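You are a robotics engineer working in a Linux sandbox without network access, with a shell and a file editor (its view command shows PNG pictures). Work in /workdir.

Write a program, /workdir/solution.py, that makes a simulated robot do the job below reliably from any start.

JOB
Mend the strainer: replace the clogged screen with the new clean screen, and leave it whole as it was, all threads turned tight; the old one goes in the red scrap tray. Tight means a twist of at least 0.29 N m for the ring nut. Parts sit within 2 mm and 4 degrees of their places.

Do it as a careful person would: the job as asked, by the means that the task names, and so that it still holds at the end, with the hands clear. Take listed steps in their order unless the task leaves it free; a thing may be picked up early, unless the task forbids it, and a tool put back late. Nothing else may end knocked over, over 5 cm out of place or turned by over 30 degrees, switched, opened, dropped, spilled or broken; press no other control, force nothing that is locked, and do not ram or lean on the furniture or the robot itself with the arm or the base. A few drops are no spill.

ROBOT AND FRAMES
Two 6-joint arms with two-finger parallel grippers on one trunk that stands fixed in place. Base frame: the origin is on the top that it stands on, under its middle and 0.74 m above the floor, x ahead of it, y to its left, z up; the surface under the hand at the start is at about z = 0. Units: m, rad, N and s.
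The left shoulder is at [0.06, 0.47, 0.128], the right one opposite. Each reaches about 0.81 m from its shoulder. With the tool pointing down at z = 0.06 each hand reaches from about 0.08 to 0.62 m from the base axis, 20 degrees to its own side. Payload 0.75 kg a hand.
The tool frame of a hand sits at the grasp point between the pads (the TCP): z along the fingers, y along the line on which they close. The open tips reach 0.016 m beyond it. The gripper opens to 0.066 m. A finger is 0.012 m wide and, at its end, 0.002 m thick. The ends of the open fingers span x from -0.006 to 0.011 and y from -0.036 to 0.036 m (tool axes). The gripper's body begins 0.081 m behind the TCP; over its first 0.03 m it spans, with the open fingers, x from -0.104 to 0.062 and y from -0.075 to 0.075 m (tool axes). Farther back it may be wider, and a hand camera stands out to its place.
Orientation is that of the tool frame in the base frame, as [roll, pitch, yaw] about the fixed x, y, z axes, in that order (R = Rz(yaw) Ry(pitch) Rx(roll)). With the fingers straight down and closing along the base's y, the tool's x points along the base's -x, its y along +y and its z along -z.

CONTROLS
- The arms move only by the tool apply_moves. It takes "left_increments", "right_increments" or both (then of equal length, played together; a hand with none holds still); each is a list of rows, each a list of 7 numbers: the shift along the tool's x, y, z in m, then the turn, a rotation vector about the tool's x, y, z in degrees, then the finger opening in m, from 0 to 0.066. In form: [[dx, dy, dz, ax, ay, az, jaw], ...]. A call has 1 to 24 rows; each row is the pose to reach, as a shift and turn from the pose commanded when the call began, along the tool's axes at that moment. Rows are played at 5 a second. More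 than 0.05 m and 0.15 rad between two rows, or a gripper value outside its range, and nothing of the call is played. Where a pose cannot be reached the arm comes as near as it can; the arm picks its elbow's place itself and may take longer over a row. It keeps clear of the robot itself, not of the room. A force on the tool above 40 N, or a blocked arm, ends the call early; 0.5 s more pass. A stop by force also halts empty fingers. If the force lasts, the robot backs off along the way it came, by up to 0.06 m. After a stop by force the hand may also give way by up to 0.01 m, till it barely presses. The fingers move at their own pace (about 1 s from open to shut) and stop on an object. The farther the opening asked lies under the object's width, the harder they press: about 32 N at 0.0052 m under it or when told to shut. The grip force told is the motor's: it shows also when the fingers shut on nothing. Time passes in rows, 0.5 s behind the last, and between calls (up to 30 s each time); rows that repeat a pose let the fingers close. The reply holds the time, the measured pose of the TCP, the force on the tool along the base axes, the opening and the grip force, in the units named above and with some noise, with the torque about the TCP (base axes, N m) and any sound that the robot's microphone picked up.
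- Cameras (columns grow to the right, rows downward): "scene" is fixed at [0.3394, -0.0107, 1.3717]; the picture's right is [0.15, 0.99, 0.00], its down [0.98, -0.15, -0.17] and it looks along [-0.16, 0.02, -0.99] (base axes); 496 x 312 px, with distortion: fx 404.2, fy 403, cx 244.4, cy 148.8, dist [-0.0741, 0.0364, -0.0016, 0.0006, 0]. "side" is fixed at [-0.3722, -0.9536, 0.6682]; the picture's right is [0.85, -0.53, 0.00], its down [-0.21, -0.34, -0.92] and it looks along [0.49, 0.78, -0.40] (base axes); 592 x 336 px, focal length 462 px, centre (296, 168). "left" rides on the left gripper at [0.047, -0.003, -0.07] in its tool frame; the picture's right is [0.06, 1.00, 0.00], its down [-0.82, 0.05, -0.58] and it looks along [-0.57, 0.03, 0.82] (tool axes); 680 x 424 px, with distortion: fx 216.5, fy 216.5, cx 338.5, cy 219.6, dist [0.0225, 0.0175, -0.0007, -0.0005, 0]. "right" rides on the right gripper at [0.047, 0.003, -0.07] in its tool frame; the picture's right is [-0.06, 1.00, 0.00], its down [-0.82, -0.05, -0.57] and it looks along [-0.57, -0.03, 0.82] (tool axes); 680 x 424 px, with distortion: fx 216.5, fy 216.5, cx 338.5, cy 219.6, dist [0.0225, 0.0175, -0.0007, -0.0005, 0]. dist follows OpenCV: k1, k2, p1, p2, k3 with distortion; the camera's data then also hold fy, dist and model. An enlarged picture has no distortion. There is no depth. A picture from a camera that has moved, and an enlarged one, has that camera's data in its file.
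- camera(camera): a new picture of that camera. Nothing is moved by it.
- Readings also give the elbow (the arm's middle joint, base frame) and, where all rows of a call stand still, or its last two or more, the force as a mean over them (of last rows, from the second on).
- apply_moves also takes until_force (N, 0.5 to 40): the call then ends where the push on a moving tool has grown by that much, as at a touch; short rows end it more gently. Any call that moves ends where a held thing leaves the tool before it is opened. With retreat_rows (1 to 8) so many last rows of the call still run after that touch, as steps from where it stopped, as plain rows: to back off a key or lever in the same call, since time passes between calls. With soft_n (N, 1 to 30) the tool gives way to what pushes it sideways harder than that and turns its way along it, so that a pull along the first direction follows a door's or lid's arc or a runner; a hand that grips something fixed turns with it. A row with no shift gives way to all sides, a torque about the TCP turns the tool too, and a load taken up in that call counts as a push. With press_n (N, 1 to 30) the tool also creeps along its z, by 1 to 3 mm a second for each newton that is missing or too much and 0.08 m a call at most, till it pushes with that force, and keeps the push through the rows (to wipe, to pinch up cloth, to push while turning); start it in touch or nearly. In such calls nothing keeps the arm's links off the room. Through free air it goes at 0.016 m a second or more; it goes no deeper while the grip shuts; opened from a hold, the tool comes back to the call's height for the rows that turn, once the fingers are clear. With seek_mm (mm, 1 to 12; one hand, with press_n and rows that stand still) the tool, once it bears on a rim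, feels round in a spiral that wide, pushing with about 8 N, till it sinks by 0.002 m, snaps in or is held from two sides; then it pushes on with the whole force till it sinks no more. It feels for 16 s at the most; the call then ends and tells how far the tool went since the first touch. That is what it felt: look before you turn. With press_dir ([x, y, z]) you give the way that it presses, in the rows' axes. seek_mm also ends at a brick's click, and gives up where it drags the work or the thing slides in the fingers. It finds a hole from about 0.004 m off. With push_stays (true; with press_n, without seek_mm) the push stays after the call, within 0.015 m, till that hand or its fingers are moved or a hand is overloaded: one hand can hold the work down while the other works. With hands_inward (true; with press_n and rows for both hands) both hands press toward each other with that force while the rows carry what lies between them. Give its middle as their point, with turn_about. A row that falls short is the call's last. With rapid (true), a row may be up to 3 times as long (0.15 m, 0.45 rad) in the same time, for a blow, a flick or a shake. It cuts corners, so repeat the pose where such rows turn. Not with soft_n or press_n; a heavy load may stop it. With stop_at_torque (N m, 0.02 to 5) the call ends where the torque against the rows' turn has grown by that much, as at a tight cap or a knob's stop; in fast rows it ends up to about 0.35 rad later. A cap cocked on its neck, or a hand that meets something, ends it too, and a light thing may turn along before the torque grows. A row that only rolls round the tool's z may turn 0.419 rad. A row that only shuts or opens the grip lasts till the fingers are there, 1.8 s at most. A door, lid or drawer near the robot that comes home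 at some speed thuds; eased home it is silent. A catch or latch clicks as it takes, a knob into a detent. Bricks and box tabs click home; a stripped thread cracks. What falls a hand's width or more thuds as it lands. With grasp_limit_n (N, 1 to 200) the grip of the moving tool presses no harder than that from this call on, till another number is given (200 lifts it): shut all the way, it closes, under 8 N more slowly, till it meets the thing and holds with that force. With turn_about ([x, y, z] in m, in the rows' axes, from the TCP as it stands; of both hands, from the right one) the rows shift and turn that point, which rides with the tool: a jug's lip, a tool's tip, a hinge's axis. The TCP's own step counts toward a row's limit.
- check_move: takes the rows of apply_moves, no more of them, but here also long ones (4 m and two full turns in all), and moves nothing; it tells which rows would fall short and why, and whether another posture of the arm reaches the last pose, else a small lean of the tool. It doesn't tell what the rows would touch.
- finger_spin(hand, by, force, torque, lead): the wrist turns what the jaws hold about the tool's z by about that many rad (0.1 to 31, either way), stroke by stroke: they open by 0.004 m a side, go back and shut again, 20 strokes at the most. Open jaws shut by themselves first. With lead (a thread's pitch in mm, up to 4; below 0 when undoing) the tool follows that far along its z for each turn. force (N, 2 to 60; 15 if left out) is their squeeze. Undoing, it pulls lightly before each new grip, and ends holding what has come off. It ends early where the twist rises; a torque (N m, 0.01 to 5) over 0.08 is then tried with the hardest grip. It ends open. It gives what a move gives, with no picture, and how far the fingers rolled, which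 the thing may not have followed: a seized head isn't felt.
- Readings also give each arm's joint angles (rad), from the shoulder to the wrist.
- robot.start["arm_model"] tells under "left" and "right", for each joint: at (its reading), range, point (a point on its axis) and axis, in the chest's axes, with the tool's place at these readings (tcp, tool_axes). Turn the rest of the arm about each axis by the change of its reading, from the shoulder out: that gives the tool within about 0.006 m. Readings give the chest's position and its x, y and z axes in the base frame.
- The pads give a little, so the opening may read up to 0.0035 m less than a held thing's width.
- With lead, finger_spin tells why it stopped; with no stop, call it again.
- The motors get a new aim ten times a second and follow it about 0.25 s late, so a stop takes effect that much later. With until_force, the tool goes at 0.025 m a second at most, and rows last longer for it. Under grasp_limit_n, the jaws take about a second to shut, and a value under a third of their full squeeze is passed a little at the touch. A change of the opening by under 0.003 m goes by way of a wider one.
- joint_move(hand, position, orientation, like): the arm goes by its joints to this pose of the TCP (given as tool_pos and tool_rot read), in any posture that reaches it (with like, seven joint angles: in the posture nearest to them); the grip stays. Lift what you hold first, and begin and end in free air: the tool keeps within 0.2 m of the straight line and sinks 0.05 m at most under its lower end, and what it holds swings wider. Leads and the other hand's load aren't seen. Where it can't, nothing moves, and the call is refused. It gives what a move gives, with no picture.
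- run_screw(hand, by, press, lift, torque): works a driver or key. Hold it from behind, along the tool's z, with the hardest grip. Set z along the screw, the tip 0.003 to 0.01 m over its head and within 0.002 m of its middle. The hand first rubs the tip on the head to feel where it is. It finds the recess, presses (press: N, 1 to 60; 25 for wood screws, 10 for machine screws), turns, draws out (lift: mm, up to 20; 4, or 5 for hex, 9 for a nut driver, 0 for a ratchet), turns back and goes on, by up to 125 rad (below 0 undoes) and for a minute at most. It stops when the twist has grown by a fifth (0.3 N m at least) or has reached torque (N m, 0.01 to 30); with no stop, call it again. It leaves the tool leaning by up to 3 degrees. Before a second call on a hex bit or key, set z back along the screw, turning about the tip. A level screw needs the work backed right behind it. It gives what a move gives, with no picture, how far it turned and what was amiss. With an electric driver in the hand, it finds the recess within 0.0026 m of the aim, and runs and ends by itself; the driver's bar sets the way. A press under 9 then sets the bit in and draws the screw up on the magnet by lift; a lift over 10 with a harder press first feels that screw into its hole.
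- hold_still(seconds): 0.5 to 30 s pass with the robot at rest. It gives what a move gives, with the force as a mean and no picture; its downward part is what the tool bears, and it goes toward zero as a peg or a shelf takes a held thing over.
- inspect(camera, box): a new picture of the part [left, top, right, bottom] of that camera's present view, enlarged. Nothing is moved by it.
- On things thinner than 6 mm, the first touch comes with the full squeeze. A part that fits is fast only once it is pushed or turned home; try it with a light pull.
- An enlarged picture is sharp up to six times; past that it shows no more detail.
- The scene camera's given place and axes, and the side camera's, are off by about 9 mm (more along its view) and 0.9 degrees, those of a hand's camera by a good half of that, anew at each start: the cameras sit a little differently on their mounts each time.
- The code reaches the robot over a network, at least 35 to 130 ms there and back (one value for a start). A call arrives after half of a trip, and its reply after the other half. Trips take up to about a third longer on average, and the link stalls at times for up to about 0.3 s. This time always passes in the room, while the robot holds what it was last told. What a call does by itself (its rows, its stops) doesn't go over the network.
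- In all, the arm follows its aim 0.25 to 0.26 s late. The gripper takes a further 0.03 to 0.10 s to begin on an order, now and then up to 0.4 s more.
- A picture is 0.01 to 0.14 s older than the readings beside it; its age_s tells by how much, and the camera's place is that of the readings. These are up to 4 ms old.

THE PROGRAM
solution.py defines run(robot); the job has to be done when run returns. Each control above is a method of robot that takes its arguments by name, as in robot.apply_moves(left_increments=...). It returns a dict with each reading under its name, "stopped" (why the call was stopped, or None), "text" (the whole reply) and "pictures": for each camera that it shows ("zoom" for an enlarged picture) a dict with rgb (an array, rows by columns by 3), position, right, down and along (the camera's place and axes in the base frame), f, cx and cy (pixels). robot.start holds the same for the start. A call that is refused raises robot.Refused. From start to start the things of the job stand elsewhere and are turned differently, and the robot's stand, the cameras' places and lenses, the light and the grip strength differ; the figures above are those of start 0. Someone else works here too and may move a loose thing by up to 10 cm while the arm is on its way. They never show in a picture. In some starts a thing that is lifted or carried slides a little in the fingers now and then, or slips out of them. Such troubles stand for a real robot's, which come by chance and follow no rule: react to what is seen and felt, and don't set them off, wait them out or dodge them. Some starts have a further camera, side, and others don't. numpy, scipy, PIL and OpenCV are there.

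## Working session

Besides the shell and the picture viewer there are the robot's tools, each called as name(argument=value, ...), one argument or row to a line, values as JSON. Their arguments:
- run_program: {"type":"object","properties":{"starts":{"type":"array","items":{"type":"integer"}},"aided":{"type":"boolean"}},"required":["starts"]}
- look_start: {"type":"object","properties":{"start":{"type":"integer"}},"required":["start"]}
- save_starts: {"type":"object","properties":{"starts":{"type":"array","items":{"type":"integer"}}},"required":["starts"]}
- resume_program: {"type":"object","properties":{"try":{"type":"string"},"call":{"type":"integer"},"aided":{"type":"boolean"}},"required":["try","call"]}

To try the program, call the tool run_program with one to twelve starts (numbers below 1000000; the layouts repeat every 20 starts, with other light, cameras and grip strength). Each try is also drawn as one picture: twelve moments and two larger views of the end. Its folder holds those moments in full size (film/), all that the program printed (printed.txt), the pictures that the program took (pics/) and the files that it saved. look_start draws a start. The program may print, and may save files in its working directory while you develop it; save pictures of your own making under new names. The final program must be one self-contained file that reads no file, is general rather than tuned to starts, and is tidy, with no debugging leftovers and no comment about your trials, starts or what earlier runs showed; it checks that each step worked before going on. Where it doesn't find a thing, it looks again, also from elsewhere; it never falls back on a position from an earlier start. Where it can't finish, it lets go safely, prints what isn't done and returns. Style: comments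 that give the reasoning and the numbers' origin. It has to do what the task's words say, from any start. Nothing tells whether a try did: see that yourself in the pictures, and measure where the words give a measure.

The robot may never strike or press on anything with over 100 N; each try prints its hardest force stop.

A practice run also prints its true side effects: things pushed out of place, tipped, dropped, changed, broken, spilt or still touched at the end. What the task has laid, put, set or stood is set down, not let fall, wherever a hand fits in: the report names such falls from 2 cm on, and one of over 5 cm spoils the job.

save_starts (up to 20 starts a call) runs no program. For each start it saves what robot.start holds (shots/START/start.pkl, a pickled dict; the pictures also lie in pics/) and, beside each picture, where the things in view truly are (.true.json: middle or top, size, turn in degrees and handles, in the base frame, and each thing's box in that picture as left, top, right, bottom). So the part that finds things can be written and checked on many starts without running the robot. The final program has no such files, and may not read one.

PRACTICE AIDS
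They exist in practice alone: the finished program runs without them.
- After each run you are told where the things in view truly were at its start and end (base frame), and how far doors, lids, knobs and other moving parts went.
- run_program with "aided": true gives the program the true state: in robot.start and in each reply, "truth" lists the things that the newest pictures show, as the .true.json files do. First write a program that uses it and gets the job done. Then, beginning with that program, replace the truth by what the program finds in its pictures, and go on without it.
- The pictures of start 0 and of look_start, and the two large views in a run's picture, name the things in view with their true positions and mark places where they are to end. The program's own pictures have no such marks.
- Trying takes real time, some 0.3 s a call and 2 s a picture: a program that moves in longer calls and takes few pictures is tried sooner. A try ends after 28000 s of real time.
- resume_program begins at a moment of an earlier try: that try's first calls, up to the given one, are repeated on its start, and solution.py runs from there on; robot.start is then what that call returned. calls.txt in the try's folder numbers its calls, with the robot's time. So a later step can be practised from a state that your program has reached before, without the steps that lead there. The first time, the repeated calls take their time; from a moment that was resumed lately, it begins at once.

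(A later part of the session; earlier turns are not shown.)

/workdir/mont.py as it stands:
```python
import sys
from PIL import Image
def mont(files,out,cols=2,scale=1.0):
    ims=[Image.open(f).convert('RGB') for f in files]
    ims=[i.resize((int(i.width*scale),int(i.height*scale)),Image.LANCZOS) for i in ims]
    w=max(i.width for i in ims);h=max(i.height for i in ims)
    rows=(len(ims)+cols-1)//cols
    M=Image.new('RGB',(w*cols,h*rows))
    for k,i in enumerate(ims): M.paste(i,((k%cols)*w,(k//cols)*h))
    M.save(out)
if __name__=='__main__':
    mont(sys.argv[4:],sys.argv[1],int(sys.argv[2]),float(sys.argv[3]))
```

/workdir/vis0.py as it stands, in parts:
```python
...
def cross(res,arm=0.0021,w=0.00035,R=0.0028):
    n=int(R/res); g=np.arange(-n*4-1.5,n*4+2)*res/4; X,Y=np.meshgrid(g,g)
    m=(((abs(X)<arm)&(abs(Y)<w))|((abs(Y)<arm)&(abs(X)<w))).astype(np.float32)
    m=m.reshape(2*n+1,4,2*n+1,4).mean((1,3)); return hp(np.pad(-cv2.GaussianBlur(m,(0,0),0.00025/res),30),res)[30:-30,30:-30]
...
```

```bash
mkdir -p /workdir/src; cd /workdir
cat > src/a_geometry.py <<'E'
import cv2
import numpy as np
from scipy import ndimage
from scipy.optimize import least_squares
from scipy.spatial.transform import Rotation

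MM = 0.001
DEG = np.pi / 180
UP = np.array([0.0, 0.0, 1.0])
FINGERS_DOWN = np.diag([-1.0, 1.0, -1.0])


class Failed(Exception):
    """A step that could not be done; the text says what is missing."""


# ---------------------------------------------------------------- geometry

def rotation(vector):
    return cv2.Rodrigues(np.asarray(vector, float))[0]


def rotation_vector(matrix):
    return Rotation.from_matrix(matrix).as_rotvec()


def frame(position=(0, 0, 0), axes=np.eye(3)):
    """A pose as a 4 x 4 matrix."""
    pose = np.eye(4)
    pose[:3, :3], pose[:3, 3] = axes, position
    return pose


def inverse(pose):
    return frame(-pose[:3, :3].T @ pose[:3, 3], pose[:3, :3].T)


def apply(pose, points):
    return np.asarray(points, float) @ pose[:3, :3].T + pose[:3, 3]


def nudged(pose, change):
    """The pose shifted by change[:3] and turned about its own origin by change[3:], in outer axes."""
    return frame(pose[:3, 3] + change[:3], rotation(change[3:]) @ pose[:3, :3])


def difference(goal, pose):
    """The change that nudges pose into goal."""
    return np.r_[goal[:3, 3] - pose[:3, 3], rotation_vector(goal[:3, :3] @ pose[:3, :3].T)]


def raised(pose, height):
    return frame(pose[:3, 3] + height * UP, pose[:3, :3])


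def at_height(pose, z):
    return raised(pose, z - pose[2, 3])


def downward(place, z, yaw):
    """A tool pose with the fingers down. The hand's camera looks toward the heading yaw."""
    return frame([place[0], place[1], z], rotation(yaw * UP) @ FINGERS_DOWN)


def heading(angle):
    return np.array([np.cos(angle), np.sin(angle)])


def wrapped(angle):
    return (angle + np.pi) % (2 * np.pi) - np.pi


def norm(vectors):
    return np.linalg.norm(vectors, axis=-1)


class View:
    """A picture, its lens and the camera's pose (x right, y down, z along)."""

    def __init__(self, picture, pose=None):
        self.picture = picture
        self.rgb = np.ascontiguousarray(picture["rgb"])
        self.size = np.array(self.rgb.shape[1::-1])
        self.focal = np.array([picture["f"], picture.get("fy", picture["f"])])
        self.centre = np.array([picture["cx"], picture["cy"]])
        self.dist = np.array(picture.get("dist", np.zeros(5)), float)
        if pose is None:
            u, _, vt = np.linalg.svd(np.column_stack([picture[k] for k in ("right", "down", "along")]))
            pose = frame(picture["position"], u @ vt)
        self.pose = pose
        self.eye = pose[:3, 3]

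    def posed(self, pose):
        return View(self.picture, pose)

    def depth(self, points):
        return (np.asarray(points, float) - self.eye) @ self.pose[:3, 2]

    def project(self, points):
        local = (np.asarray(points, float) - self.eye) @ self.pose[:3, :3]
        depth = np.maximum(local[..., 2], 1e-3)
        x, y = local[..., 0] / depth, local[..., 1] / depth
        if self.dist.any():
            k1, k2, p1, p2, k3 = self.dist
            r2 = np.minimum(x * x + y * y, 4.0)     # the lens formula holds only inside the picture
            k = 1 + r2 * (k1 + r2 * (k2 + r2 * k3))
            x, y = (x * k + 2 * p1 * x * y + p2 * (r2 + 2 * x * x),
                    y * k + 2 * p2 * x * y + p1 * (r2 + 2 * y * y))
        return np.stack([x, y], -1) * self.focal + self.centre

    def on_level(self, pixels, z):
        """Where the rays through these pixels meet the height z."""
        flat = ((np.asarray(pixels, float) - self.centre) / self.focal).reshape(-1, 1, 2)
        flat = cv2.undistortPoints(flat, np.eye(3), self.dist).reshape(-1, 2)
        rays = np.c_[flat, np.ones(len(flat))] @ self.pose[:3, :3].T
        points = self.eye + rays * ((z - self.eye[2]) / np.minimum(rays[:, 2:], -1e-3))
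        return points.reshape(np.shape(pixels)[:-1] + (3,))

    def shows(self, pixels, margin=3):
        return np.all((pixels > margin) & (pixels < self.size - 1 - margin), axis=-1)

    def grey(self):
        return cv2.cvtColor(self.rgb, cv2.COLOR_RGB2GRAY).astype(np.float32)

    def flattened(self, image, plane, half, step):
        """The image redrawn on a square grid in the plane's x (rows) and y (columns)."""
        ticks = np.arange(-round(half / step), round(half / step) + 1) * step
        x, y = np.meshgrid(ticks, ticks, indexing="ij")
        pixels = self.project(apply(plane, np.stack([x, y, 0 * x], -1))).astype(np.float32)
        return cv2.remap(image, pixels[..., 0], pixels[..., 1], cv2.INTER_CUBIC,
                         borderMode=cv2.BORDER_REPLICATE), ticks


def sample(image, pixels):
    """The image's values between pixels; any shape of pixels, one or more channels."""
    flat = np.asarray(pixels, np.float32).reshape(-1, 2)
    padded = np.resize(flat, (-(-len(flat) // 256) * 256, 2)).reshape(-1, 256, 2)
    values = cv2.remap(image, padded, None, cv2.INTER_LINEAR, borderMode=cv2.BORDER_REPLICATE)
    return values.reshape((-1,) + image.shape[2:])[:len(flat)].reshape(np.shape(pixels)[:-1] + image.shape[2:])


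def peak_shift(before, peak, after):
    """Where a parabola through three samples peaks, from the middle one."""
    return 0.5 * (before - after) / np.minimum(before - 2 * peak + after, -1e-9)

E
cat > src/b_vision.py <<'E'

# ---------------------------------------------------------------- the strainer's plate

# The eight cross-head screws in the plate's frame (origin on the bench under the strainer's axis,
# y along the pipe): four in the corners, four on the pipe clamps. Triangulated from many views.
SCREWS = np.array([[sx * x, sy * y, z] for x, y, z in ((32, 60, 8.0), (16, 42, 31.2))
                   for sx in (-1, 1) for sy in (-1, 1)]) * MM


def high_pass(image, step):
    return image - cv2.GaussianBlur(image, (0, 0), 1.2 * MM / step)


def cross_scores(flat, step, angles):
    """How much each spot of a flattened picture looks like a screw's recess (4.2 x 0.7 mm slots)."""
    half, pad = int(2.8 * MM / step), 30
    fine = np.arange(-4 * half - 1.5, 4 * half + 2) * step / 4
    x, y = np.meshgrid(fine, fine, indexing="ij")
    flat, scores = high_pass(flat, step), []
    for angle in angles:
        a, b = abs(x * np.cos(angle) + y * np.sin(angle)), abs(y * np.cos(angle) - x * np.sin(angle))
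        slots = ((np.maximum(a, b) < 2.1 * MM) & (np.minimum(a, b) < 0.35 * MM)).astype(np.float32)
        slots = cv2.resize(slots, None, fx=0.25, fy=0.25, interpolation=cv2.INTER_AREA)
        template = -cv2.GaussianBlur(np.pad(slots, pad), (0, 0), 0.25 * MM / step)
        scores.append(cv2.matchTemplate(flat, high_pass(template, step)[pad:-pad, pad:-pad],
                                        cv2.TM_CCOEFF_NORMED))
    return np.pad(np.max(scores, axis=0), half)


def search_plate(view, place):
    """The plate's pose as this view has it, searched within 6 cm of place at any turn; or None."""
    step, plane = 0.35 * MM, frame([place[0], place[1], SCREWS[0, 2]])
    flat, ticks = view.flattened(view.grey(), plane, 0.13, step)
    scores = cross_scores(flat, step, np.arange(0, 90, 15) * DEG)
    peaks = np.argwhere((scores == ndimage.maximum_filter(scores, 11)) & (scores > 0.5))
    peaks = peaks[np.argsort(-scores[tuple(peaks.T)])][:30]
    if len(peaks) < 5:
        return None
    seen = (ticks[peaks] + place[:2]) @ [1, 1j]
    # Any two crosses may be two of the corner screws: that fixes place, turn and scale. The clamps'
    # screws stand higher, so on the corner screws' level they show pushed away from the camera.
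    model, eye = SCREWS[:, :2] @ [1, 1j], view.eye[:2] @ [1, 1j]
    push = (view.eye[2] - SCREWS[0, 2]) / (view.eye[2] - SCREWS[:, 2])
    a, b = np.nonzero(~np.eye(len(seen), dtype=bool))
    best = (0.0,)
    for i, j in ((0, 1), (0, 2), (0, 3), (1, 2)):
        turn = (seen[a] - seen[b]) / (model[i] - model[j])
        centre = seen[a] - turn * model[i]
        shown = eye + (centre[:, None] + turn[:, None] * model - eye) * push
        gaps = abs(shown[:, :, None] - seen)
        votes = np.maximum(0, 1 - (gaps.min(2) / (5 * MM)) ** 2).sum(1)
        votes[(abs(abs(turn) - 1) > 0.17) | (abs(centre - place[:2] @ [1, 1j]) > 0.06)] = 0
        k = votes.argmax()
        if votes[k] > best[0]:
            best = (votes[k], gaps[k], centre[k], np.angle(turn[k]))
    if best[0] < 3.8:
        return None
    _, gaps, centre, yaw = best
    found = gaps.min(1) < 5 * MM
    pixels = view.project(apply(plane, np.c_[ticks[peaks[gaps.argmin(1)]], np.zeros(8)]))[found]
    guess = frame([centre.real, centre.imag, 0], rotation(yaw * UP))
    spread = np.r_[[0.02] * 3, [6 * DEG] * 3]
    fit = least_squares(lambda x: np.r_[(view.project(apply(nudged(guess, x), SCREWS[found])) - pixels).ravel(),
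                                        x / spread], np.zeros(6), x_scale=spread, loss="soft_l1")
    plate, count = refine_plate(view, nudged(guess, fit.x), spread)
    return plate if count >= 5 else None


def refine_plate(view, plate, spread, reach=3 * MM):
    """The plate's pose refitted to the screws found within reach, and how many of them agree.

    spread is how far the given pose may be off (m and rad); it settles what few screws leave open.
    """
    step, grey, numbers, pixels = 0.15 * MM, view.grey(), [], []
    for number, screw in enumerate(SCREWS):
        plane = plate @ frame(screw)
        if not view.shows(view.project(plane[:3, 3]), 12):
            continue
        flat, ticks = view.flattened(grey, plane, reach + 2.8 * MM, step)
        scores = cross_scores(flat, step, [0.0])
        i, j = np.unravel_index(scores.argmax(), scores.shape)
        if scores[i, j] > 0.57 and max(abs(ticks[[i, j]])) < reach - step:
            shift = peak_shift(*scores[i - 1:i + 2, j]), peak_shift(*scores[i, j - 1:j + 2])
            numbers.append(number)
            pixels.append(view.project(apply(plane, np.r_[ticks[[i, j]] + step * np.array(shift), 0])))
    numbers, pixels = np.array(numbers, int), np.array(pixels)
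    while len(numbers) >= 2:
        def misses(x):
            return view.project(apply(nudged(plate, x), SCREWS[numbers])) - pixels
        fit = least_squares(lambda x: np.r_[misses(x).ravel() / 0.3, x / spread], np.zeros(6),
                            x_scale=spread, loss="soft_l1")
        miss = norm(misses(fit.x))
        if miss.max() < 1.2:
            return nudged(plate, fit.x), len(numbers)
        numbers, pixels = np.delete(numbers, miss.argmax()), np.delete(pixels, miss.argmax(), 0)
    return plate, 0


# ---------------------------------------------------------------- the fingers

def finger_edges(width, count):
    """Points on the three straight edges that outline each fingertip for the hand's camera.

    In the tool's frame: the end, the far edge and the outer edge, fitted to pictures of the open
    fingers. The second result tells on which side of each edge the background lies.
    """
    edges = np.array([[[7.11, -0.10, 16.0], [0.11, -0.10, 16.09]],
                      [[-2.11, 0.10, 14.09], [-14.02, 3.46, -18.91]],
                      [[12.48, 10.96, -4.0], [9.00, 2.58, 14.0]]]) * MM + [0, width / 2, 0]
    edges = np.concatenate([edges * [1, -1, 1], edges])
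    along = np.linspace(0, 1, count)[:, None]
    return edges[:, :1] * (1 - along) + edges[:, 1:] * along, np.repeat([1, -1], 3)


def fit_mount(view, width):
    """The camera's true pose in the tool's frame, from the dark fingers' outline; or None."""
    def outline(pose, count):
        points, sides = finger_edges(width, count)
        pixels = view.posed(pose).project(points)
        run = pixels[:, -1] - pixels[:, 0]
        normals = run[:, ::-1] * [1, -1] * (sides / norm(run))[:, None]
        return points, pixels, normals[:, None]

    # The mount is off by up to 15 mm: try every shift for "brighter outside than inside".
    light = cv2.GaussianBlur(np.log(view.rgb.max(2).astype(np.float32) + 8), (0, 0), 2)
    points, _, normals = outline(view.pose, 6)
    ticks = np.arange(-20, 21) * MM
    shifts = np.stack(np.meshgrid(ticks, ticks, ticks[::2]), -1).reshape(-1, 3)
    pixels = view.project(points - shifts[:, None, None])
    contrast = sample(light, pixels + 5 * normals) - sample(light, pixels - 5 * normals)
    change = np.r_[shifts[np.clip(contrast, -0.4, 0.4).mean((1, 2)).argmax()], 0, 0, 0]

    grey, spread = view.grey(), np.r_[[10 * MM] * 3, [0.3 * DEG] * 3]
    for reach in (12, 4, 3):
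        _, pixels, normals = outline(nudged(view.pose, change), 14)
        steps = np.arange(-reach, reach + 0.1, 0.25)
        slope = ndimage.gaussian_filter1d(sample(grey, pixels[:, :, None] + steps[:, None] * normals[:, None]),
                                          4, order=1)
        seen = pixels + steps[slope.argmax(2)][..., None] * normals
        clear = (slope.max(2) > 0.4) & view.shows(seen)

        def misses(x):
            _, lines, across = outline(nudged(view.pose, x), 2)
            return ((seen - lines[:, :1]) * across).sum(2)[clear]
        change = least_squares(lambda x: np.r_[misses(x) / 0.5, x / spread], change, x_scale=spread,
                               loss="cauchy").x
    good = np.zeros_like(clear)
    good[clear] = abs(misses(change)) < 0.8
    return nudged(view.pose, change) if good.mean() > 0.7 and good.mean(1).min() > 0.25 else None

E
cat > src/c_arm.py <<'E'

# ---------------------------------------------------------------- the arms

OPEN = 0.066
# Half the band within which friction holds each joint still while its command changes (rad),
# measured by stepping the command to and fro.
FRICTION_BAND = np.array([2.7, 18.0, 7.5, 2.0, 4.5, 3.5]) * 1e-3
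# How far the joints' zeros (rad) and the arm's foot (m) are usually off their readings.
CALIBRATION_SPREAD = np.r_[np.array([0.7, 0.5, 0.6, 2.0, 2.0, 2.0]) * DEG, 7 * MM, 4 * MM, 4 * MM]


class Arm:
    """One arm, moved in true poses: readings are corrected by what its camera saw of the plate."""

    def __init__(self, robot, side):
        self.robot, self.side = robot, side
        start = robot.start
        model = start["arm_model"][side]
        used = [i for i, axis in enumerate(model["axis"]) if any(axis)]
        chest = frame(start["chest position"], np.array(start["chest axes"]).T)
        self.axes = np.array(model["axis"])[used] @ chest[:3, :3].T
        self.axes /= norm(self.axes)[:, None]
        self.pivots = apply(chest, np.array(model["point"])[used])
        self.shoulder = self.pivots[1]
        self.zero = np.array(model["at"])[used]
        self.limits = np.array(model["range"])[used]
        u, _, vt = np.linalg.svd(np.array(model["tool_axes"]).T)
        self.home = chest @ frame(model["tcp"], u @ vt)
        self.used = used
        self.q = np.array(start[side + "_joint angles"])[used]
        self.slack = np.zeros(6)            # how far each joint's command is ahead of the joint
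        self.calibration = np.zeros(9)      # joint zeros and the foot's shift
        self.sightings = []                 # joint readings with the tool's true pose at them
        self.touch_up = np.eye(4)           # what the last sighting added to the calibration
        self.jaw = OPEN
        self.read(start)
        self.lens = View(start["pictures"][side])
        self.told_mount = inverse(self.forward(self.q)[0]) @ self.lens.pose
        self.mount = self.told_mount

    # -- kinematics

    def forward(self, q):
        """The tool's pose at these joint angles, and its Jacobian."""
        pose, axes, pivots = np.eye(4), [], []
        for axis, pivot, angle in zip(self.axes, self.pivots, q - self.zero):
            axes.append(pose[:3, :3] @ axis)
            pivots.append(apply(pose, pivot))
            turn = rotation(axis * angle)
            pose = pose @ frame(pivot - turn @ pivot, turn)
        pose = pose @ self.home
        return pose, np.c_[np.cross(axes, pose[:3, 3] - np.array(pivots)), axes].T

    def solve(self, goal, q):
        """Joint angles near q for this pose, or None."""
        for _ in range(30):
            pose, jacobian = self.forward(q)
            miss = difference(goal, pose)
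            if abs(miss).max() < 1e-6:
                return q
            step = np.linalg.solve(jacobian.T @ jacobian + 1e-7 * np.eye(6), jacobian.T @ miss)
            q = q + step * min(1, 0.4 / abs(step).max())
        return None

    def modelled(self, q, calibration):
        return frame(calibration[6:]) @ self.forward(q + calibration[:6])[0]

    @property
    def pose(self):
        return self.touch_up @ self.modelled(self.q, self.calibration)

    def joints_for(self, goal, near):
        """The readings at which the tool truly is at goal, or None if it cannot be there."""
        offsets = self.calibration[:6]
        q = self.solve(frame(-self.calibration[6:]) @ inverse(self.touch_up) @ goal, near + offsets)
        if q is None:
            return None
        q = q - offsets
        return q if np.all((q > self.limits[:, 0] + 0.05) & (q < self.limits[:, 1] - 0.05)) else None

    # -- readings and pictures

    def read(self, reply):
        self.reply = reply
        self.width = reply[self.side + "_gripper_width"]
        told = frame(reply[self.side + "_tool_pos"],
                     Rotation.from_euler("xyz", reply[self.side + "_tool_rot"]).as_matrix())
        self.q = self.solve(told, np.array(reply[self.side + "_joint angles"])[self.used])

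    def picture(self, points=None):
        """A picture of the hand's camera at its true pose; enlarged on these points, if given."""
        if points is None:
            view = View(self.robot.camera(camera=self.side)["pictures"][self.side])
        else:
            view = enlarged(self.robot, self.side, self.lens.posed(self.pose @ self.mount), points)
        self.q = self.solve(view.pose @ inverse(self.told_mount), self.q)
        return view.posed(self.pose @ self.mount)

    def calibrate_mount(self):
        corners = [[x, y, z] for x, z in ((0.022, 0.016), (-0.02, -0.015)) for y in (-0.056, 0.056)]
        view = self.picture(apply(self.pose, corners))
        mount = fit_mount(view.posed(self.told_mount), self.jaw)
        if mount is not None:
            self.mount = mount
        return mount is not None

    def calibrate(self, plate, plate_is_known):
        """Fit the joints' zeros to the sightings; the plate's place and turn too, if still open."""
        def placed(x):
            return plate if plate_is_known else nudged(plate, np.r_[x[9:11], 0, 0, 0, x[11]])

        def misses(x):
            poses = [difference(placed(x) @ tool, self.modelled(q, x[:9])) for q, tool in self.sightings]
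            return np.r_[(np.array(poses) / np.r_[[0.5 * MM] * 3, [0.15 * DEG] * 3]).ravel(), x / spread]
        spread = np.r_[CALIBRATION_SPREAD, 0.1, 0.1, 1.0]
        x = least_squares(misses, np.r_[self.calibration, 0, 0, 0], x_scale=spread).x
        self.calibration, self.touch_up = x[:9], np.eye(4)
        return placed(x)

    def sight(self, plate):
        """Correct the pose by a picture of the plate's screws. Gives the picture and their count."""
        view = self.picture(around(plate, (0.042, 0.072), (0.0, 0.04)))
        seen, count = refine_plate(view, plate, np.r_[[2 * MM] * 3, [0.4 * DEG] * 3], 4 * MM)
        if count >= 3:
            self.touch_up = plate @ inverse(seen) @ self.touch_up
        return view.posed(self.pose @ self.mount), count

    # -- motion

    def play(self, path, hold, **options):
        """Send one call through these joint angles, each led by the friction band the way it turns."""
        begun, slack, last = self.q, self.slack, self.q
        start, rows = self.forward(begun + slack)[0], []
        for q in path:
            turning = abs(q - last) > 0.8e-3
            slack = np.where(turning, np.sign(q - last) * FRICTION_BAND, slack)
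            last = np.where(turning, q, last)
            shift = inverse(start) @ self.forward(last + slack)[0]
            rows.append([*shift[:3, 3].tolist(), *(rotation_vector(shift[:3, :3]) / DEG).tolist(), self.jaw])
        reply = self.robot.apply_moves(**{self.side + "_increments": rows + rows[-1:] * hold}, **options)
        self.read(reply)
        # A joint that did not move has all of the step still ahead of it; one that did is at the
        # edge of its band.
        lead = np.clip(last + slack - self.q, -FRICTION_BAND, FRICTION_BAND)
        self.slack = np.where((abs(self.q - begun) > 2.5e-3) & (abs(last - begun) > 2.5e-3), slack, lead)
        return reply

    def move(self, goal, pace=0.025, hold=1, **options):
        """Go straight to goal, by at most pace (m) a row."""
        while True:
            start = self.pose
            change = difference(goal, start)
            count = int(max(norm(change[:3]) / pace, norm(change[3:]) / 0.1)) + 1
            path = [self.q]
            for k in range(1, min(count, 24 - hold) + 1):
                path.append(self.joints_for(nudged(start, change * k / count), path[-1]))
                if path[-1] is None:
                    raise Failed(f"the {self.side} arm cannot reach {goal[:3, 3].round(3)}")
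            reply = self.play(path[1:], hold, **options)
            if reply["stopped"] or count <= 24 - hold:
                return reply

    def off(self, goal, lever=0.0):
        """How far the point lever beyond the TCP is from where goal has it: sideways, in height, and the turn."""
        pose = self.pose
        miss = apply(goal, [0, 0, lever]) - apply(pose, [0, 0, lever])
        return norm(miss[:2]), abs(miss[2]), norm(difference(goal, pose)[3:])

    def settle(self, goal, within=0.6 * MM, lever=0.0, pace=0.025, tries=6):
        """Go to goal and correct what friction leaves."""
        for _ in range(tries):
            reply = self.move(goal, pace)
            sideways, height, turn = self.off(goal, lever)
            if reply["stopped"] or (sideways < within and height < 2.5 * within and turn < within / MM * DEG):
                break
        return reply

    def set_jaw(self, width, **options):
        self.jaw = float(width)
        return self.play([self.q], 3, **options)


def around(pose, half, heights):
    """The corners of an upright box about this pose."""
    return apply(pose, [[x, y, z] for x in (-half[0], half[0]) for y in (-half[1], half[1]) for z in heights])


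def enlarged(robot, camera, view, points):
    """A new picture of the part of this camera's view that holds the points."""
    pixels = view.project(points)
    low = np.clip(pixels.min(0), 0, view.size - 30)
    high = np.clip(pixels.max(0), low + 30, view.size)
    box = [int(v) for v in (*low, *high)]
    return View(robot.inspect(camera=camera, box=box)["pictures"]["zoom"])

E
cat > dev.py <<'E'

import pickle
np.set_printoptions(precision=4,suppress=True,linewidth=200)
LOG=[]
def truth(robot,reply=None):
    r=reply or robot.camera(camera='scene')
    return {t['name']:t for t in r['truth']}
def tell(robot,label=''):
    T=truth(robot); print(label,{k:(T[k]['centre'],T[k]['yaw'],T[k]['tilt']) for k in('ring nut','strainer bowl','clogged screen','clean screen') if k in T})
def keep(tag,view,arm=None,**k):
    LOG.append(dict(tag=tag,picture=view.picture,pose=view.pose,tool=None if arm is None else arm.pose,width=None if arm is None else arm.width,**k)); pickle.dump(LOG,open('log.pkl','wb'))
def show(arm,label,goal=None):
    r=arm.reply;h=arm.side;p=arm.pose
    print(label,'t',r['time'],'p',(p[:3,3]*1000).round(1),'tilt',(p[:2,2]/DEG).round(1),'F',r[h+'_wrist_force'],'Tz',r[h+'_wrist_torque'][2],'w',r[h+'_gripper_width'],r[h+'_grip_force'],'q6',r[h+'_joint angles'][6],r['stopped'] or '', '' if goal is None else (difference(goal,p)[:3]*1000).round(1))
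def said(r): print('   >',[l for l in r['text'].split('\n') if not l.startswith(('left_','right_','chest','time'))])
def side(robot,P,rad=0.06,cam='side'):
    v=View(robot.start['pictures'][cam]) if cam in robot.start['pictures'] else None
    return enlarged(robot,cam,v,around(frame(P),(rad,rad),(-rad,rad)))
def survey(robot,arm,S):
    arm.move(at_height(arm.pose,0.3))
    arm.move(downward(S,0.28,0))
    print('mount',arm.calibrate_mount(),difference(arm.mount,arm.told_mount)*1000)
    plate=None
    for d,z,yaw in(((0,0),0.26,0),((-0.03,0.06),0.2,-50),((-0.03,-0.05),0.2,30),((0,0),0.16,0)):
        arm.move(downward(S[:2]+d,z,yaw*DEG),hold=3)
        view=arm.picture(around(frame(S),(0.09,0.09),(0,0.04)))
        seen=search_plate(view,S[:2])
        if seen is None: print('no plate'); continue
        if plate is None: plate=frame([*seen[:2,3],0],rotation(UP*np.arctan2(seen[1,0],seen[0,0])))
        if seen[:3,0]@plate[:3,0]<0: seen=seen@frame(axes=rotation(UP*np.pi))
        arm.sightings.append((arm.q,inverse(seen)@arm.pose)); plate=arm.calibrate(plate,False); S=plate[:3,3]
    print('plate',plate[:3,3],plate[:2,0],arm.calibration[:6]/DEG,arm.calibration[6:])
    return plate
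E
cat > e4.py <<'E'
def run(robot):
    arm=Arm(robot,'left'); S0=np.array(truth(robot,robot.start)['ring nut']['centre'])*[1,1,0]
    plate=survey(robot,arm,S0); S=plate[:3,3]
    for z in(0.13,0.09,0.07,0.054):
        g=downward(S,z,0); arm.settle(g,pace=0.01); show(arm,'at',g); v,n=arm.sight(plate); show(arm,'sighted %d'%n,g); keep('approach',v,arm,plate=plate)
    arm.settle(g); show(arm,'at',g); side(robot,S0+[0,0,0.06])
    r=robot.finger_spin(hand='left',by=-3.0,force=30,lead=-2.0); arm.read(r); show(arm,'spin'); said(r); tell(robot)
    v,n=arm.sight(plate); show(arm,'sighted %d'%n,g); keep('spun',v,arm,plate=plate); side(robot,S0+[0,0,0.06])
E
cat > build.sh <<'E'
#!/bin/bash
cd /workdir; cat src/[a-c]_*.py "$@" > solution.py; python3 -c "import ast;ast.parse(open('solution.py').read())"
E
chmod +x build.sh; ./build.sh dev.py e4.py; cat > t1.py <<'E'
from solution import *
import glob,time
for d in sorted(glob.glob('runs/004_*')):
    L=pickle.load(open(d+'/log.pkl','rb'));MO=L[-1]['mount'];S=np.array(L[0]['truth']['ring nut']['centre'])*[1,1,0];t=time.time()
    print(d,[search_plate(View(l['pic']),S[:2]) is not None for l in L if l['tag']=='plate'],time.time()-t);t=time.time()
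    for l in L:
        if l['tag']=='tips' and l['r'][l['cam']+'_gripper_width']>0.06:
            m=frame(*MO[l['cam']][:2]);f=fit_mount(View(l['pic'],m),0.066);print('   ',None if f is None else (difference(f,m)*[1000,1000,1000,57,57,57]).round(1),end='')
    print(time.time()-t)
E
python3 t1.py
```

```text
runs/004_start10 [True, True, True, True, True, True, True, True, True, True, True] 4.736442565917969
    [ 2.9 -5.5 -0.9  0.5 -0.2  0.1]    [-5.   3.1  2.9 -0.  -0.5  0.8]1.0965979099273682
runs/004_start12 [True, True, True, True, True, True, True, True, True, True, True] 4.592400550842285
    [ 7.1 -4.5 -4.2  0.  -0.4 -0.8]    [-4.   2.   5.5 -0.4 -0.   0.3]1.0520882606506348
runs/004_start17 [True, True, True, True, True, True, True, True, True, True, True] 4.649025917053223
    [ 0.7  2.8 -1.2 -0.8 -0.1 -0.4]    [-4.9 -3.9  1.   0.2 -0.1 -0.2]1.0192155838012695
runs/004_start18 [True, True, True, True, True, True, True, True, True, True, True] 4.313620090484619
    [ 5.6 -1.9 -5.1 -0.4 -0.  -0.4]    [-2.9  3.2  4.5  0.1 -0.8 -0.1]1.076507806777954
runs/004_start19 [True, True, True, True, True, True, True, True, True, True, True] 4.6845245361328125
    [-3.1  3.  -1.2 -0.4  0.  -0.3]    [ 3.  -2.4 -3.4  0.3 -0.  -0.1]0.9164652824401855
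runs/004_start2 [True, True, True, True, True, True, True, True, True, True, True] 4.184415102005005
    [  9.8  -2.3 -12.8  -0.4  -0.1  -0.1]    [ 2.3 -6.1 -1.3 -0.1 -0.3  0.2]1.097358226776123
runs/004_start4 [True, False, False, True, True, True, True, False, True, True, False] 4.417574882507324
    [ 7.2 -4.4  0.4 -0.3 -0.   0.1]    [ 9.6  7.1 -8.   0.2  0.1  1. ]0.9485094547271729
runs/004_start6 [True, True, True, True, True, True, True, True, True, True, True] 4.4584856033325195
    [-1.3  3.6  2.2 -0.3 -0.4 -0.4]    [  4.    0.2 -13.2   0.1   0.2   0.1]0.9796273708343506
```

run_program(
  starts=[16],
  aided=true,
)

```text
start 16: the program ran to its end; ended at 94 s after 43 calls; force stops 0; side effects: st nut is still touched; picture: runs/006_start16/film.png
truly, at the start (base frame, m): clean screen middle [0.185, -0.058, 0.028], turned 97.0 degrees; strainer bowl middle [0.2, 0.08, 0.071], turned -90.0 degrees; ring nut middle [0.2, 0.08, 0.046], turned -90.0 degrees; clogged screen middle [0.2, 0.08, 0.066], turned -90.0 degrees; red scrap tray top [0.35, -0.21, 0.004], turned -93.0 degrees; scrap tray middle [0.35, -0.21, 0.018], turned -93.0 degrees; leaflet middle [0.504, 0.128, 0.133], turned -100.0 degrees; descaler tub middle [0.585, -0.165, 0.048], turned -99.0 degrees; spring tub middle [0.51, -0.37, 0.03], turned -106.0 degrees; gaskets carton middle [0.605, -0.29, 0.025], turned -93.0 degrees; washer tub middle [0.495, -0.46, 0.022], turned -109.0 degrees; sealant bottle middle [0.445, 0.44, 0.051], turned -77.0 degrees
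truly, at the end (base frame, m): clean screen middle [0.185, -0.058, 0.028], turned 97.0 degrees; strainer bowl middle [0.2, 0.08, 0.071], turned -90.0 degrees; ring nut middle [0.2, 0.08, 0.046], turned -30.0 degrees; clogged screen middle [0.2, 0.08, 0.066], turned -90.0 degrees; red scrap tray top [0.35, -0.21, 0.004], turned -93.0 degrees; scrap tray middle [0.35, -0.21, 0.018], turned -93.0 degrees; leaflet middle [0.504, 0.128, 0.133], turned -100.0 degrees; descaler tub middle [0.585, -0.165, 0.048], turned -99.0 degrees; spring tub middle [0.51, -0.37, 0.03], turned -106.0 degrees; gaskets carton middle [0.605, -0.29, 0.025], turned -93.0 degrees; washer tub middle [0.495, -0.46, 0.022], turned -109.0 degrees; sealant bottle middle [0.445, 0.44, 0.051], turned -77.0 degrees
mount True [ 9.869  -8.2582 -6.2347 -5.2298  0.4019  2.461 ]
plate [0.1896 0.0738 0.    ] [ 0.9999 -0.0137] [-0.0001  0.0234  0.0382  2.9854  0.9534  1.5722] [ 0.      0.     -0.0028]
at t 22.1 p [188.9  75.1 129.2] tilt [-0.4  0.4] F [0.1, -0.8, 4.1] Tz 0.03 w 0.066 0.1 q6 1.223  [ 0.6 -1.4  0.8]
sighted 8 t 22.1 p [189.6  75.2 129.5] tilt [-0.4  0.4] F [0.1, -0.8, 4.1] Tz 0.03 w 0.066 0.1 q6 1.223  [-0.  -1.5  0.5]
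at t 27.6 p [189.1  74.1  90.1] tilt [-0.1 -0.1] F [1.5, -4.5, 4.8] Tz 0.07 w 0.066 0.1 q6 1.227  [ 0.5 -0.3 -0.1]
sighted 6 t 27.6 p [189.3  74.1  90.2] tilt [-0.   0.1] F [1.5, -4.5, 4.8] Tz 0.07 w 0.066 0.1 q6 1.227  [ 0.3 -0.3 -0.2]
at t 30.1 p [190.   73.7  69.9] tilt [-0.1 -0.3] F [4.8, -16.7, -1.3] Tz -0.02 w 0.066 0.1 q6 1.223  [-0.4  0.   0.1]
sighted 5 t 30.1 p [190.1  73.8  70. ] tilt [-0.2 -0.2] F [4.8, -16.7, -1.3] Tz -0.02 w 0.066 0.1 q6 1.223  [-0.5 -0.1 -0. ]
at t 34.2 p [189.6  74.3  53.8] tilt [-0.3  0.1] F [5.8, -17.1, -2.6] Tz 0.01 w 0.066 0.0 q6 1.225  [-0.1 -0.6  0.2]
sighted 4 t 34.2 p [189.7  74.8  53.9] tilt [-0.4  0.2] F [5.8, -17.1, -2.6] Tz 0.01 w 0.066 0.0 q6 1.225  [-0.1 -1.   0.1]
at t 40.1 p [189.8  73.9  54. ] tilt [-0.1  0. ] F [7.4, -15.8, -0.2] Tz 0.01 w 0.066 0.0 q6 1.229  [-0.2 -0.2 -0. ]
spin t 93.8 p [190.9  68.9  27.4] tilt [-1.2 -1.4] F [-5.2, 4.4, 3.1] Tz 0.0 w 0.0535 33.5 q6 3.054 the arm has no room for the strokes 
   > ['fingers rolled: -1.1', 'strokes: 4', 'stopped: the arm has no room for the strokes']
 {'ring nut': ([0.2, 0.08, 0.046], -30.0, 0), 'strainer bowl': ([0.2, 0.08, 0.071], -90.0, 0), 'clogged screen': ([0.2, 0.08, 0.066], -90.0, 0), 'clean screen': ([0.185, -0.058, 0.028], 97.0, 0)}
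sighted 3 t 93.8 p [190.9  68.9  27.5] tilt [-0.9 -1.1] F [-5.2, 4.4, 3.1] Tz 0.0 w 0.0535 33.5 q6 3.054 the arm has no room for the strokes [-1.3  4.9 26.5]
```

```bash
cd /workdir; D=$(ls -d runs/* | tail -1); cat $D/printed.txt | head -12; ls $D/pics | grep png | tr '\n' ' '; python3 mont.py v/m.png 3 0.9 $(ls $D/pics/*zoom.png | tail -7)
```

```text
mount True [ 9.869  -8.2582 -6.2347 -5.2298  0.4019  2.461 ]
plate [0.1896 0.0738 0.    ] [ 0.9999 -0.0137] [-0.0001  0.0234  0.0382  2.9854  0.9534  1.5722] [ 0.      0.     -0.0028]
at t 22.1 p [188.9  75.1 129.2] tilt [-0.4  0.4] F [0.1, -0.8, 4.1] Tz 0.03 w 0.066 0.1 q6 1.223  [ 0.6 -1.4  0.8]
sighted 8 t 22.1 p [189.6  75.2 129.5] tilt [-0.4  0.4] F [0.1, -0.8, 4.1] Tz 0.03 w 0.066 0.1 q6 1.223  [-0.  -1.5  0.5]
at t 27.6 p [189.1  74.1  90.1] tilt [-0.1 -0.1] F [1.5, -4.5, 4.8] Tz 0.07 w 0.066 0.1 q6 1.227  [ 0.5 -0.3 -0.1]
sighted 6 t 27.6 p [189.3  74.1  90.2] tilt [-0.   0.1] F [1.5, -4.5, 4.8] Tz 0.07 w 0.066 0.1 q6 1.227  [ 0.3 -0.3 -0.2]
at t 30.1 p [190.   73.7  69.9] tilt [-0.1 -0.3] F [4.8, -16.7, -1.3] Tz -0.02 w 0.066 0.1 q6 1.223  [-0.4  0.   0.1]
sighted 5 t 30.1 p [190.1  73.8  70. ] tilt [-0.2 -0.2] F [4.8, -16.7, -1.3] Tz -0.02 w 0.066 0.1 q6 1.223  [-0.5 -0.1 -0. ]
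at t 34.2 p [189.6  74.3  53.8] tilt [-0.3  0.1] F [5.8, -17.1, -2.6] Tz 0.01 w 0.066 0.0 q6 1.225  [-0.1 -0.6  0.2]
sighted 4 t 34.2 p [189.7  74.8  53.9] tilt [-0.4  0.2] F [5.8, -17.1, -2.6] Tz 0.01 w 0.066 0.0 q6 1.225  [-0.1 -1.   0.1]
at t 40.1 p [189.8  73.9  54. ] tilt [-0.1  0. ] F [7.4, -15.8, -0.2] Tz 0.01 w 0.066 0.0 q6 1.229  [-0.2 -0.2 -0. ]
spin t 93.8 p [190.9  68.9  27.4] tilt [-1.2 -1.4] F [-5.2, 4.4, 3.1] Tz 0.0 w 0.0535 33.5 q6 3.054 the arm has no room for the strokes 
000_left.png 000_right.png 000_scene.png 000_side.png 003_zoom.png 005_zoom.png 008_zoom.png 010_zoom.png 013_zoom.png 021_zoom.png 028_zoom.png 031_zoom.png 037_zoom.png 045_zoom.png 048_scene.png 049_zoom.png 050_zoom.png 
```

View /workdir/v/m.png

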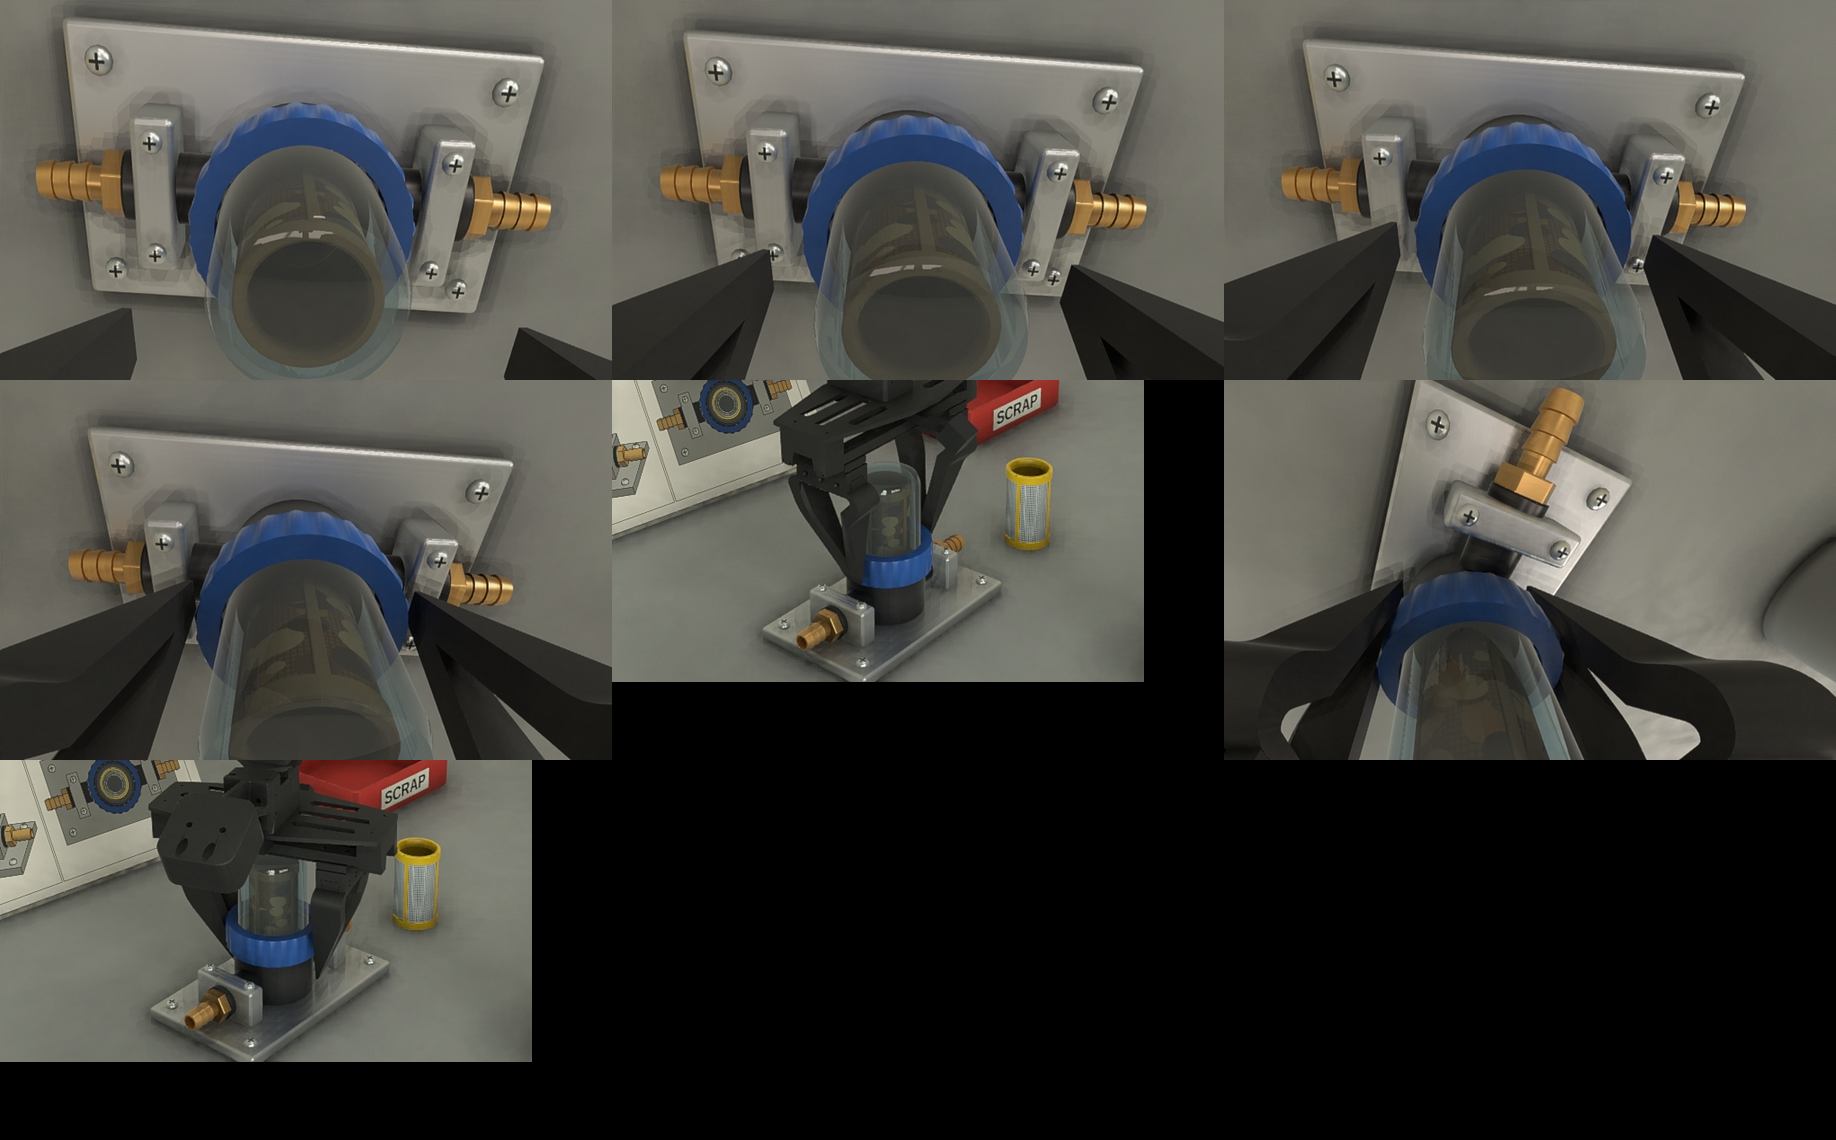

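```bash
cd /workdir
cat > e5.py <<'E'
def turn(arm,S,z,y0,y1,step=0.14,**k):
    n=int(abs(y1-y0)/step)+1; path=[arm.q]
    for i in range(1,n+1): path.append(arm.joints_for(downward(S,z,y0+(y1-y0)*i/n),path[-1]))
    return arm.play(path[1:],1,**k)
def run(robot):
    arm=Arm(robot,'left'); S0=np.array(truth(robot,robot.start)['ring nut']['centre'])*[1,1,0]
    plate=survey(robot,arm,S0); S=plate[:3,3]; Y0=-135*DEG;Y1=45*DEG
    for z in(0.13,0.08,0.054):
        g=downward(S,z,Y0); arm.settle(g,pace=0.01); v,n=arm.sight(plate); show(arm,'sighted %d'%n,g); keep('approach',v,arm,plate=plate)
    arm.settle(g); arm.set_jaw(0.0); show(arm,'grip',g)
    for a in (1,2,4,7,10,15,20,30,45,60):
        turn(arm,S,z,np.arctan2(-arm.pose[1,0],-arm.pose[0,0]),Y0+a*DEG); show(arm,'a%d %.1f'%(a,(np.arctan2(-arm.pose[1,0],-arm.pose[0,0])-Y0)/DEG))
    turn(arm,S,z,Y0+60*DEG,Y1); show(arm,'turned'); tell(robot)
    for k in range(7):
        z=truth(robot)['ring nut']['centre'][2]+0.008
        arm.set_jaw(OPEN); v,n=arm.sight(plate); keep('open',v,arm,plate=plate); show(arm,'sighted %d'%n)
        arm.settle(downward(S,z,Y1)); turn(arm,S,z,Y1,Y0); arm.settle(downward(S,z,Y0)); arm.set_jaw(0.0); show(arm,'grip')
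        turn(arm,S,z,Y0,Y1); show(arm,'turned'); tell(robot)
    side(robot,S0+[0,0,0.06])
    for d in (0.004,0.008,0.014):
        arm.move(downward(S,z+d,Y1),pace=0.002); show(arm,'pull'); tell(robot)
    side(robot,S0+[0,0,0.06])
E
./build.sh dev.py e5.py
```

```text
(no output)
```

run_program(
  starts=[16],
  aided=true,
)

```text
start 16: the program crashed; ended at 131 s after 102 calls; force stops 0; side effects: none; picture: runs/007_start16/film.png
truly, at the start (base frame, m): clean screen middle [0.185, -0.058, 0.028], turned 97.0 degrees; strainer bowl middle [0.2, 0.08, 0.071], turned -90.0 degrees; ring nut middle [0.2, 0.08, 0.046], turned -90.0 degrees; clogged screen middle [0.2, 0.08, 0.066], turned -90.0 degrees; red scrap tray top [0.35, -0.21, 0.004], turned -93.0 degrees; scrap tray middle [0.35, -0.21, 0.018], turned -93.0 degrees; leaflet middle [0.504, 0.128, 0.133], turned -100.0 degrees; descaler tub middle [0.585, -0.165, 0.048], turned -99.0 degrees; spring tub middle [0.51, -0.37, 0.03], turned -106.0 degrees; gaskets carton middle [0.605, -0.29, 0.025], turned -93.0 degrees; washer tub middle [0.495, -0.46, 0.022], turned -109.0 degrees; sealant bottle middle [0.445, 0.44, 0.051], turned -77.0 degrees
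truly, at the end (base frame, m): clean screen middle [0.185, -0.058, 0.028], turned 97.0 degrees; strainer bowl middle [0.2, 0.08, 0.071], turned -90.0 degrees; ring nut middle [0.2, 0.08, 0.052], turned -92.0 degrees; clogged screen middle [0.2, 0.08, 0.066], turned -90.0 degrees; red scrap tray top [0.35, -0.21, 0.004], turned -93.0 degrees; scrap tray middle [0.35, -0.21, 0.018], turned -93.0 degrees; leaflet middle [0.504, 0.128, 0.133], turned -100.0 degrees; descaler tub middle [0.585, -0.165, 0.048], turned -99.0 degrees; spring tub middle [0.51, -0.37, 0.03], turned -106.0 degrees; gaskets carton middle [0.605, -0.29, 0.025], turned -93.0 degrees; washer tub middle [0.495, -0.46, 0.022], turned -109.0 degrees; sealant bottle middle [0.445, 0.44, 0.051], turned -77.0 degrees
189.2  74.2  54.8] tilt [0.1 0.3] F [-1.9, 5.5, 3.2] Tz -0.01 w 0.058 33.0 q6 -1.131  
turned t 80.3 p [189.   73.9  56. ] tilt [-0. -0.] F [3.3, -15.9, -0.7] Tz -0.08 w 0.058 33.3 q6 2.005  
 {'ring nut': ([0.2, 0.08, 0.049], -92.0, 0), 'strainer bowl': ([0.2, 0.08, 0.071], -90.0, 0), 'clogged screen': ([0.2, 0.08, 0.066], -90.0, 0), 'clean screen': ([0.185, -0.058, 0.028], 97.0, 0)}
sighted 4 t 82.1 p [190.6  73.6  56.6] tilt [-0.1 -0.1] F [4.3, -11.7, -2.0] Tz -0.01 w 0.0661 0.0 q6 2.007  
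grip t 97.0 p [188.6  73.6  56.9] tilt [-0.1 -0.1] F [4.7, -15.1, 0.9] Tz -0.07 w 0.0575 33.1 q6 -1.134  
turned t 102.4 p [190.   74.7  57.8] tilt [-0.5  0.3] F [-4.2, 9.4, 9.4] Tz -0.16 w 0.0575 32.4 q6 1.993  
 {'ring nut': ([0.2, 0.08, 0.05], 88.0, 0), 'strainer bowl': ([0.2, 0.08, 0.071], -90.0, 0), 'clogged screen': ([0.2, 0.08, 0.066], -90.0, 0), 'clean screen': ([0.185, -0.058, 0.028], 97.0, 0)}
sighted 4 t 104.1 p [191.7  71.6  57.1] tilt [-0.3 -0.3] F [-4.1, 6.2, 2.3] Tz -0.04 w 0.0659 0.0 q6 1.997  
grip t 118.9 p [189.6  74.2  57.4] tilt [0.1 0. ] F [4.7, -12.9, -0.2] Tz 0.01 w 0.0581 33.0 q6 -1.14  
turned t 124.4 p [188.9  73.6  58.7] tilt [-0.2  0.1] F [-5.2, 12.3, 4.3] Tz -0.08 w 0.0581 32.8 q6 1.998  
 {'ring nut': ([0.2, 0.08, 0.052], -92.0, 0), 'strainer bowl': ([0.2, 0.08, 0.071], -90.0, 0), 'clogged screen': ([0.2, 0.08, 0.066], -90.0, 0), 'clean screen': ([0.185, -0.058, 0.028], 97.0, 0)}
sighted 4 t 126.0 p [191.   71.4  58.7] tilt [ 0.  -0.6] F [-2.0, 5.9, 2.3] Tz -0.06 w 0.0658 0.1 q6 2.0  
Traceback (most recent call last):
  File "solution.py", line 540, in run
    arm.settle(downward(S,z,Y1)); turn(arm,S,z,Y1,Y0); arm.settle(downward(S,z,Y0)); arm.set_jaw(0.0); show(arm,'grip')
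                                  ~~~~^^^^^^^^^^^^^^^
  File "solution.py", line 527, in turn
    return arm.play(path[1:],1,**k)
           ~~~~~~~~^^^^^^^^^^^^^^^^
  File "solution.py", line 435, in play
    reply = self.robot.apply_moves(**{self.side + "_increments": rows + rows[-1:] * hold}, **options)
Refused: row 1 steps farther than a row can; nothing moved
```

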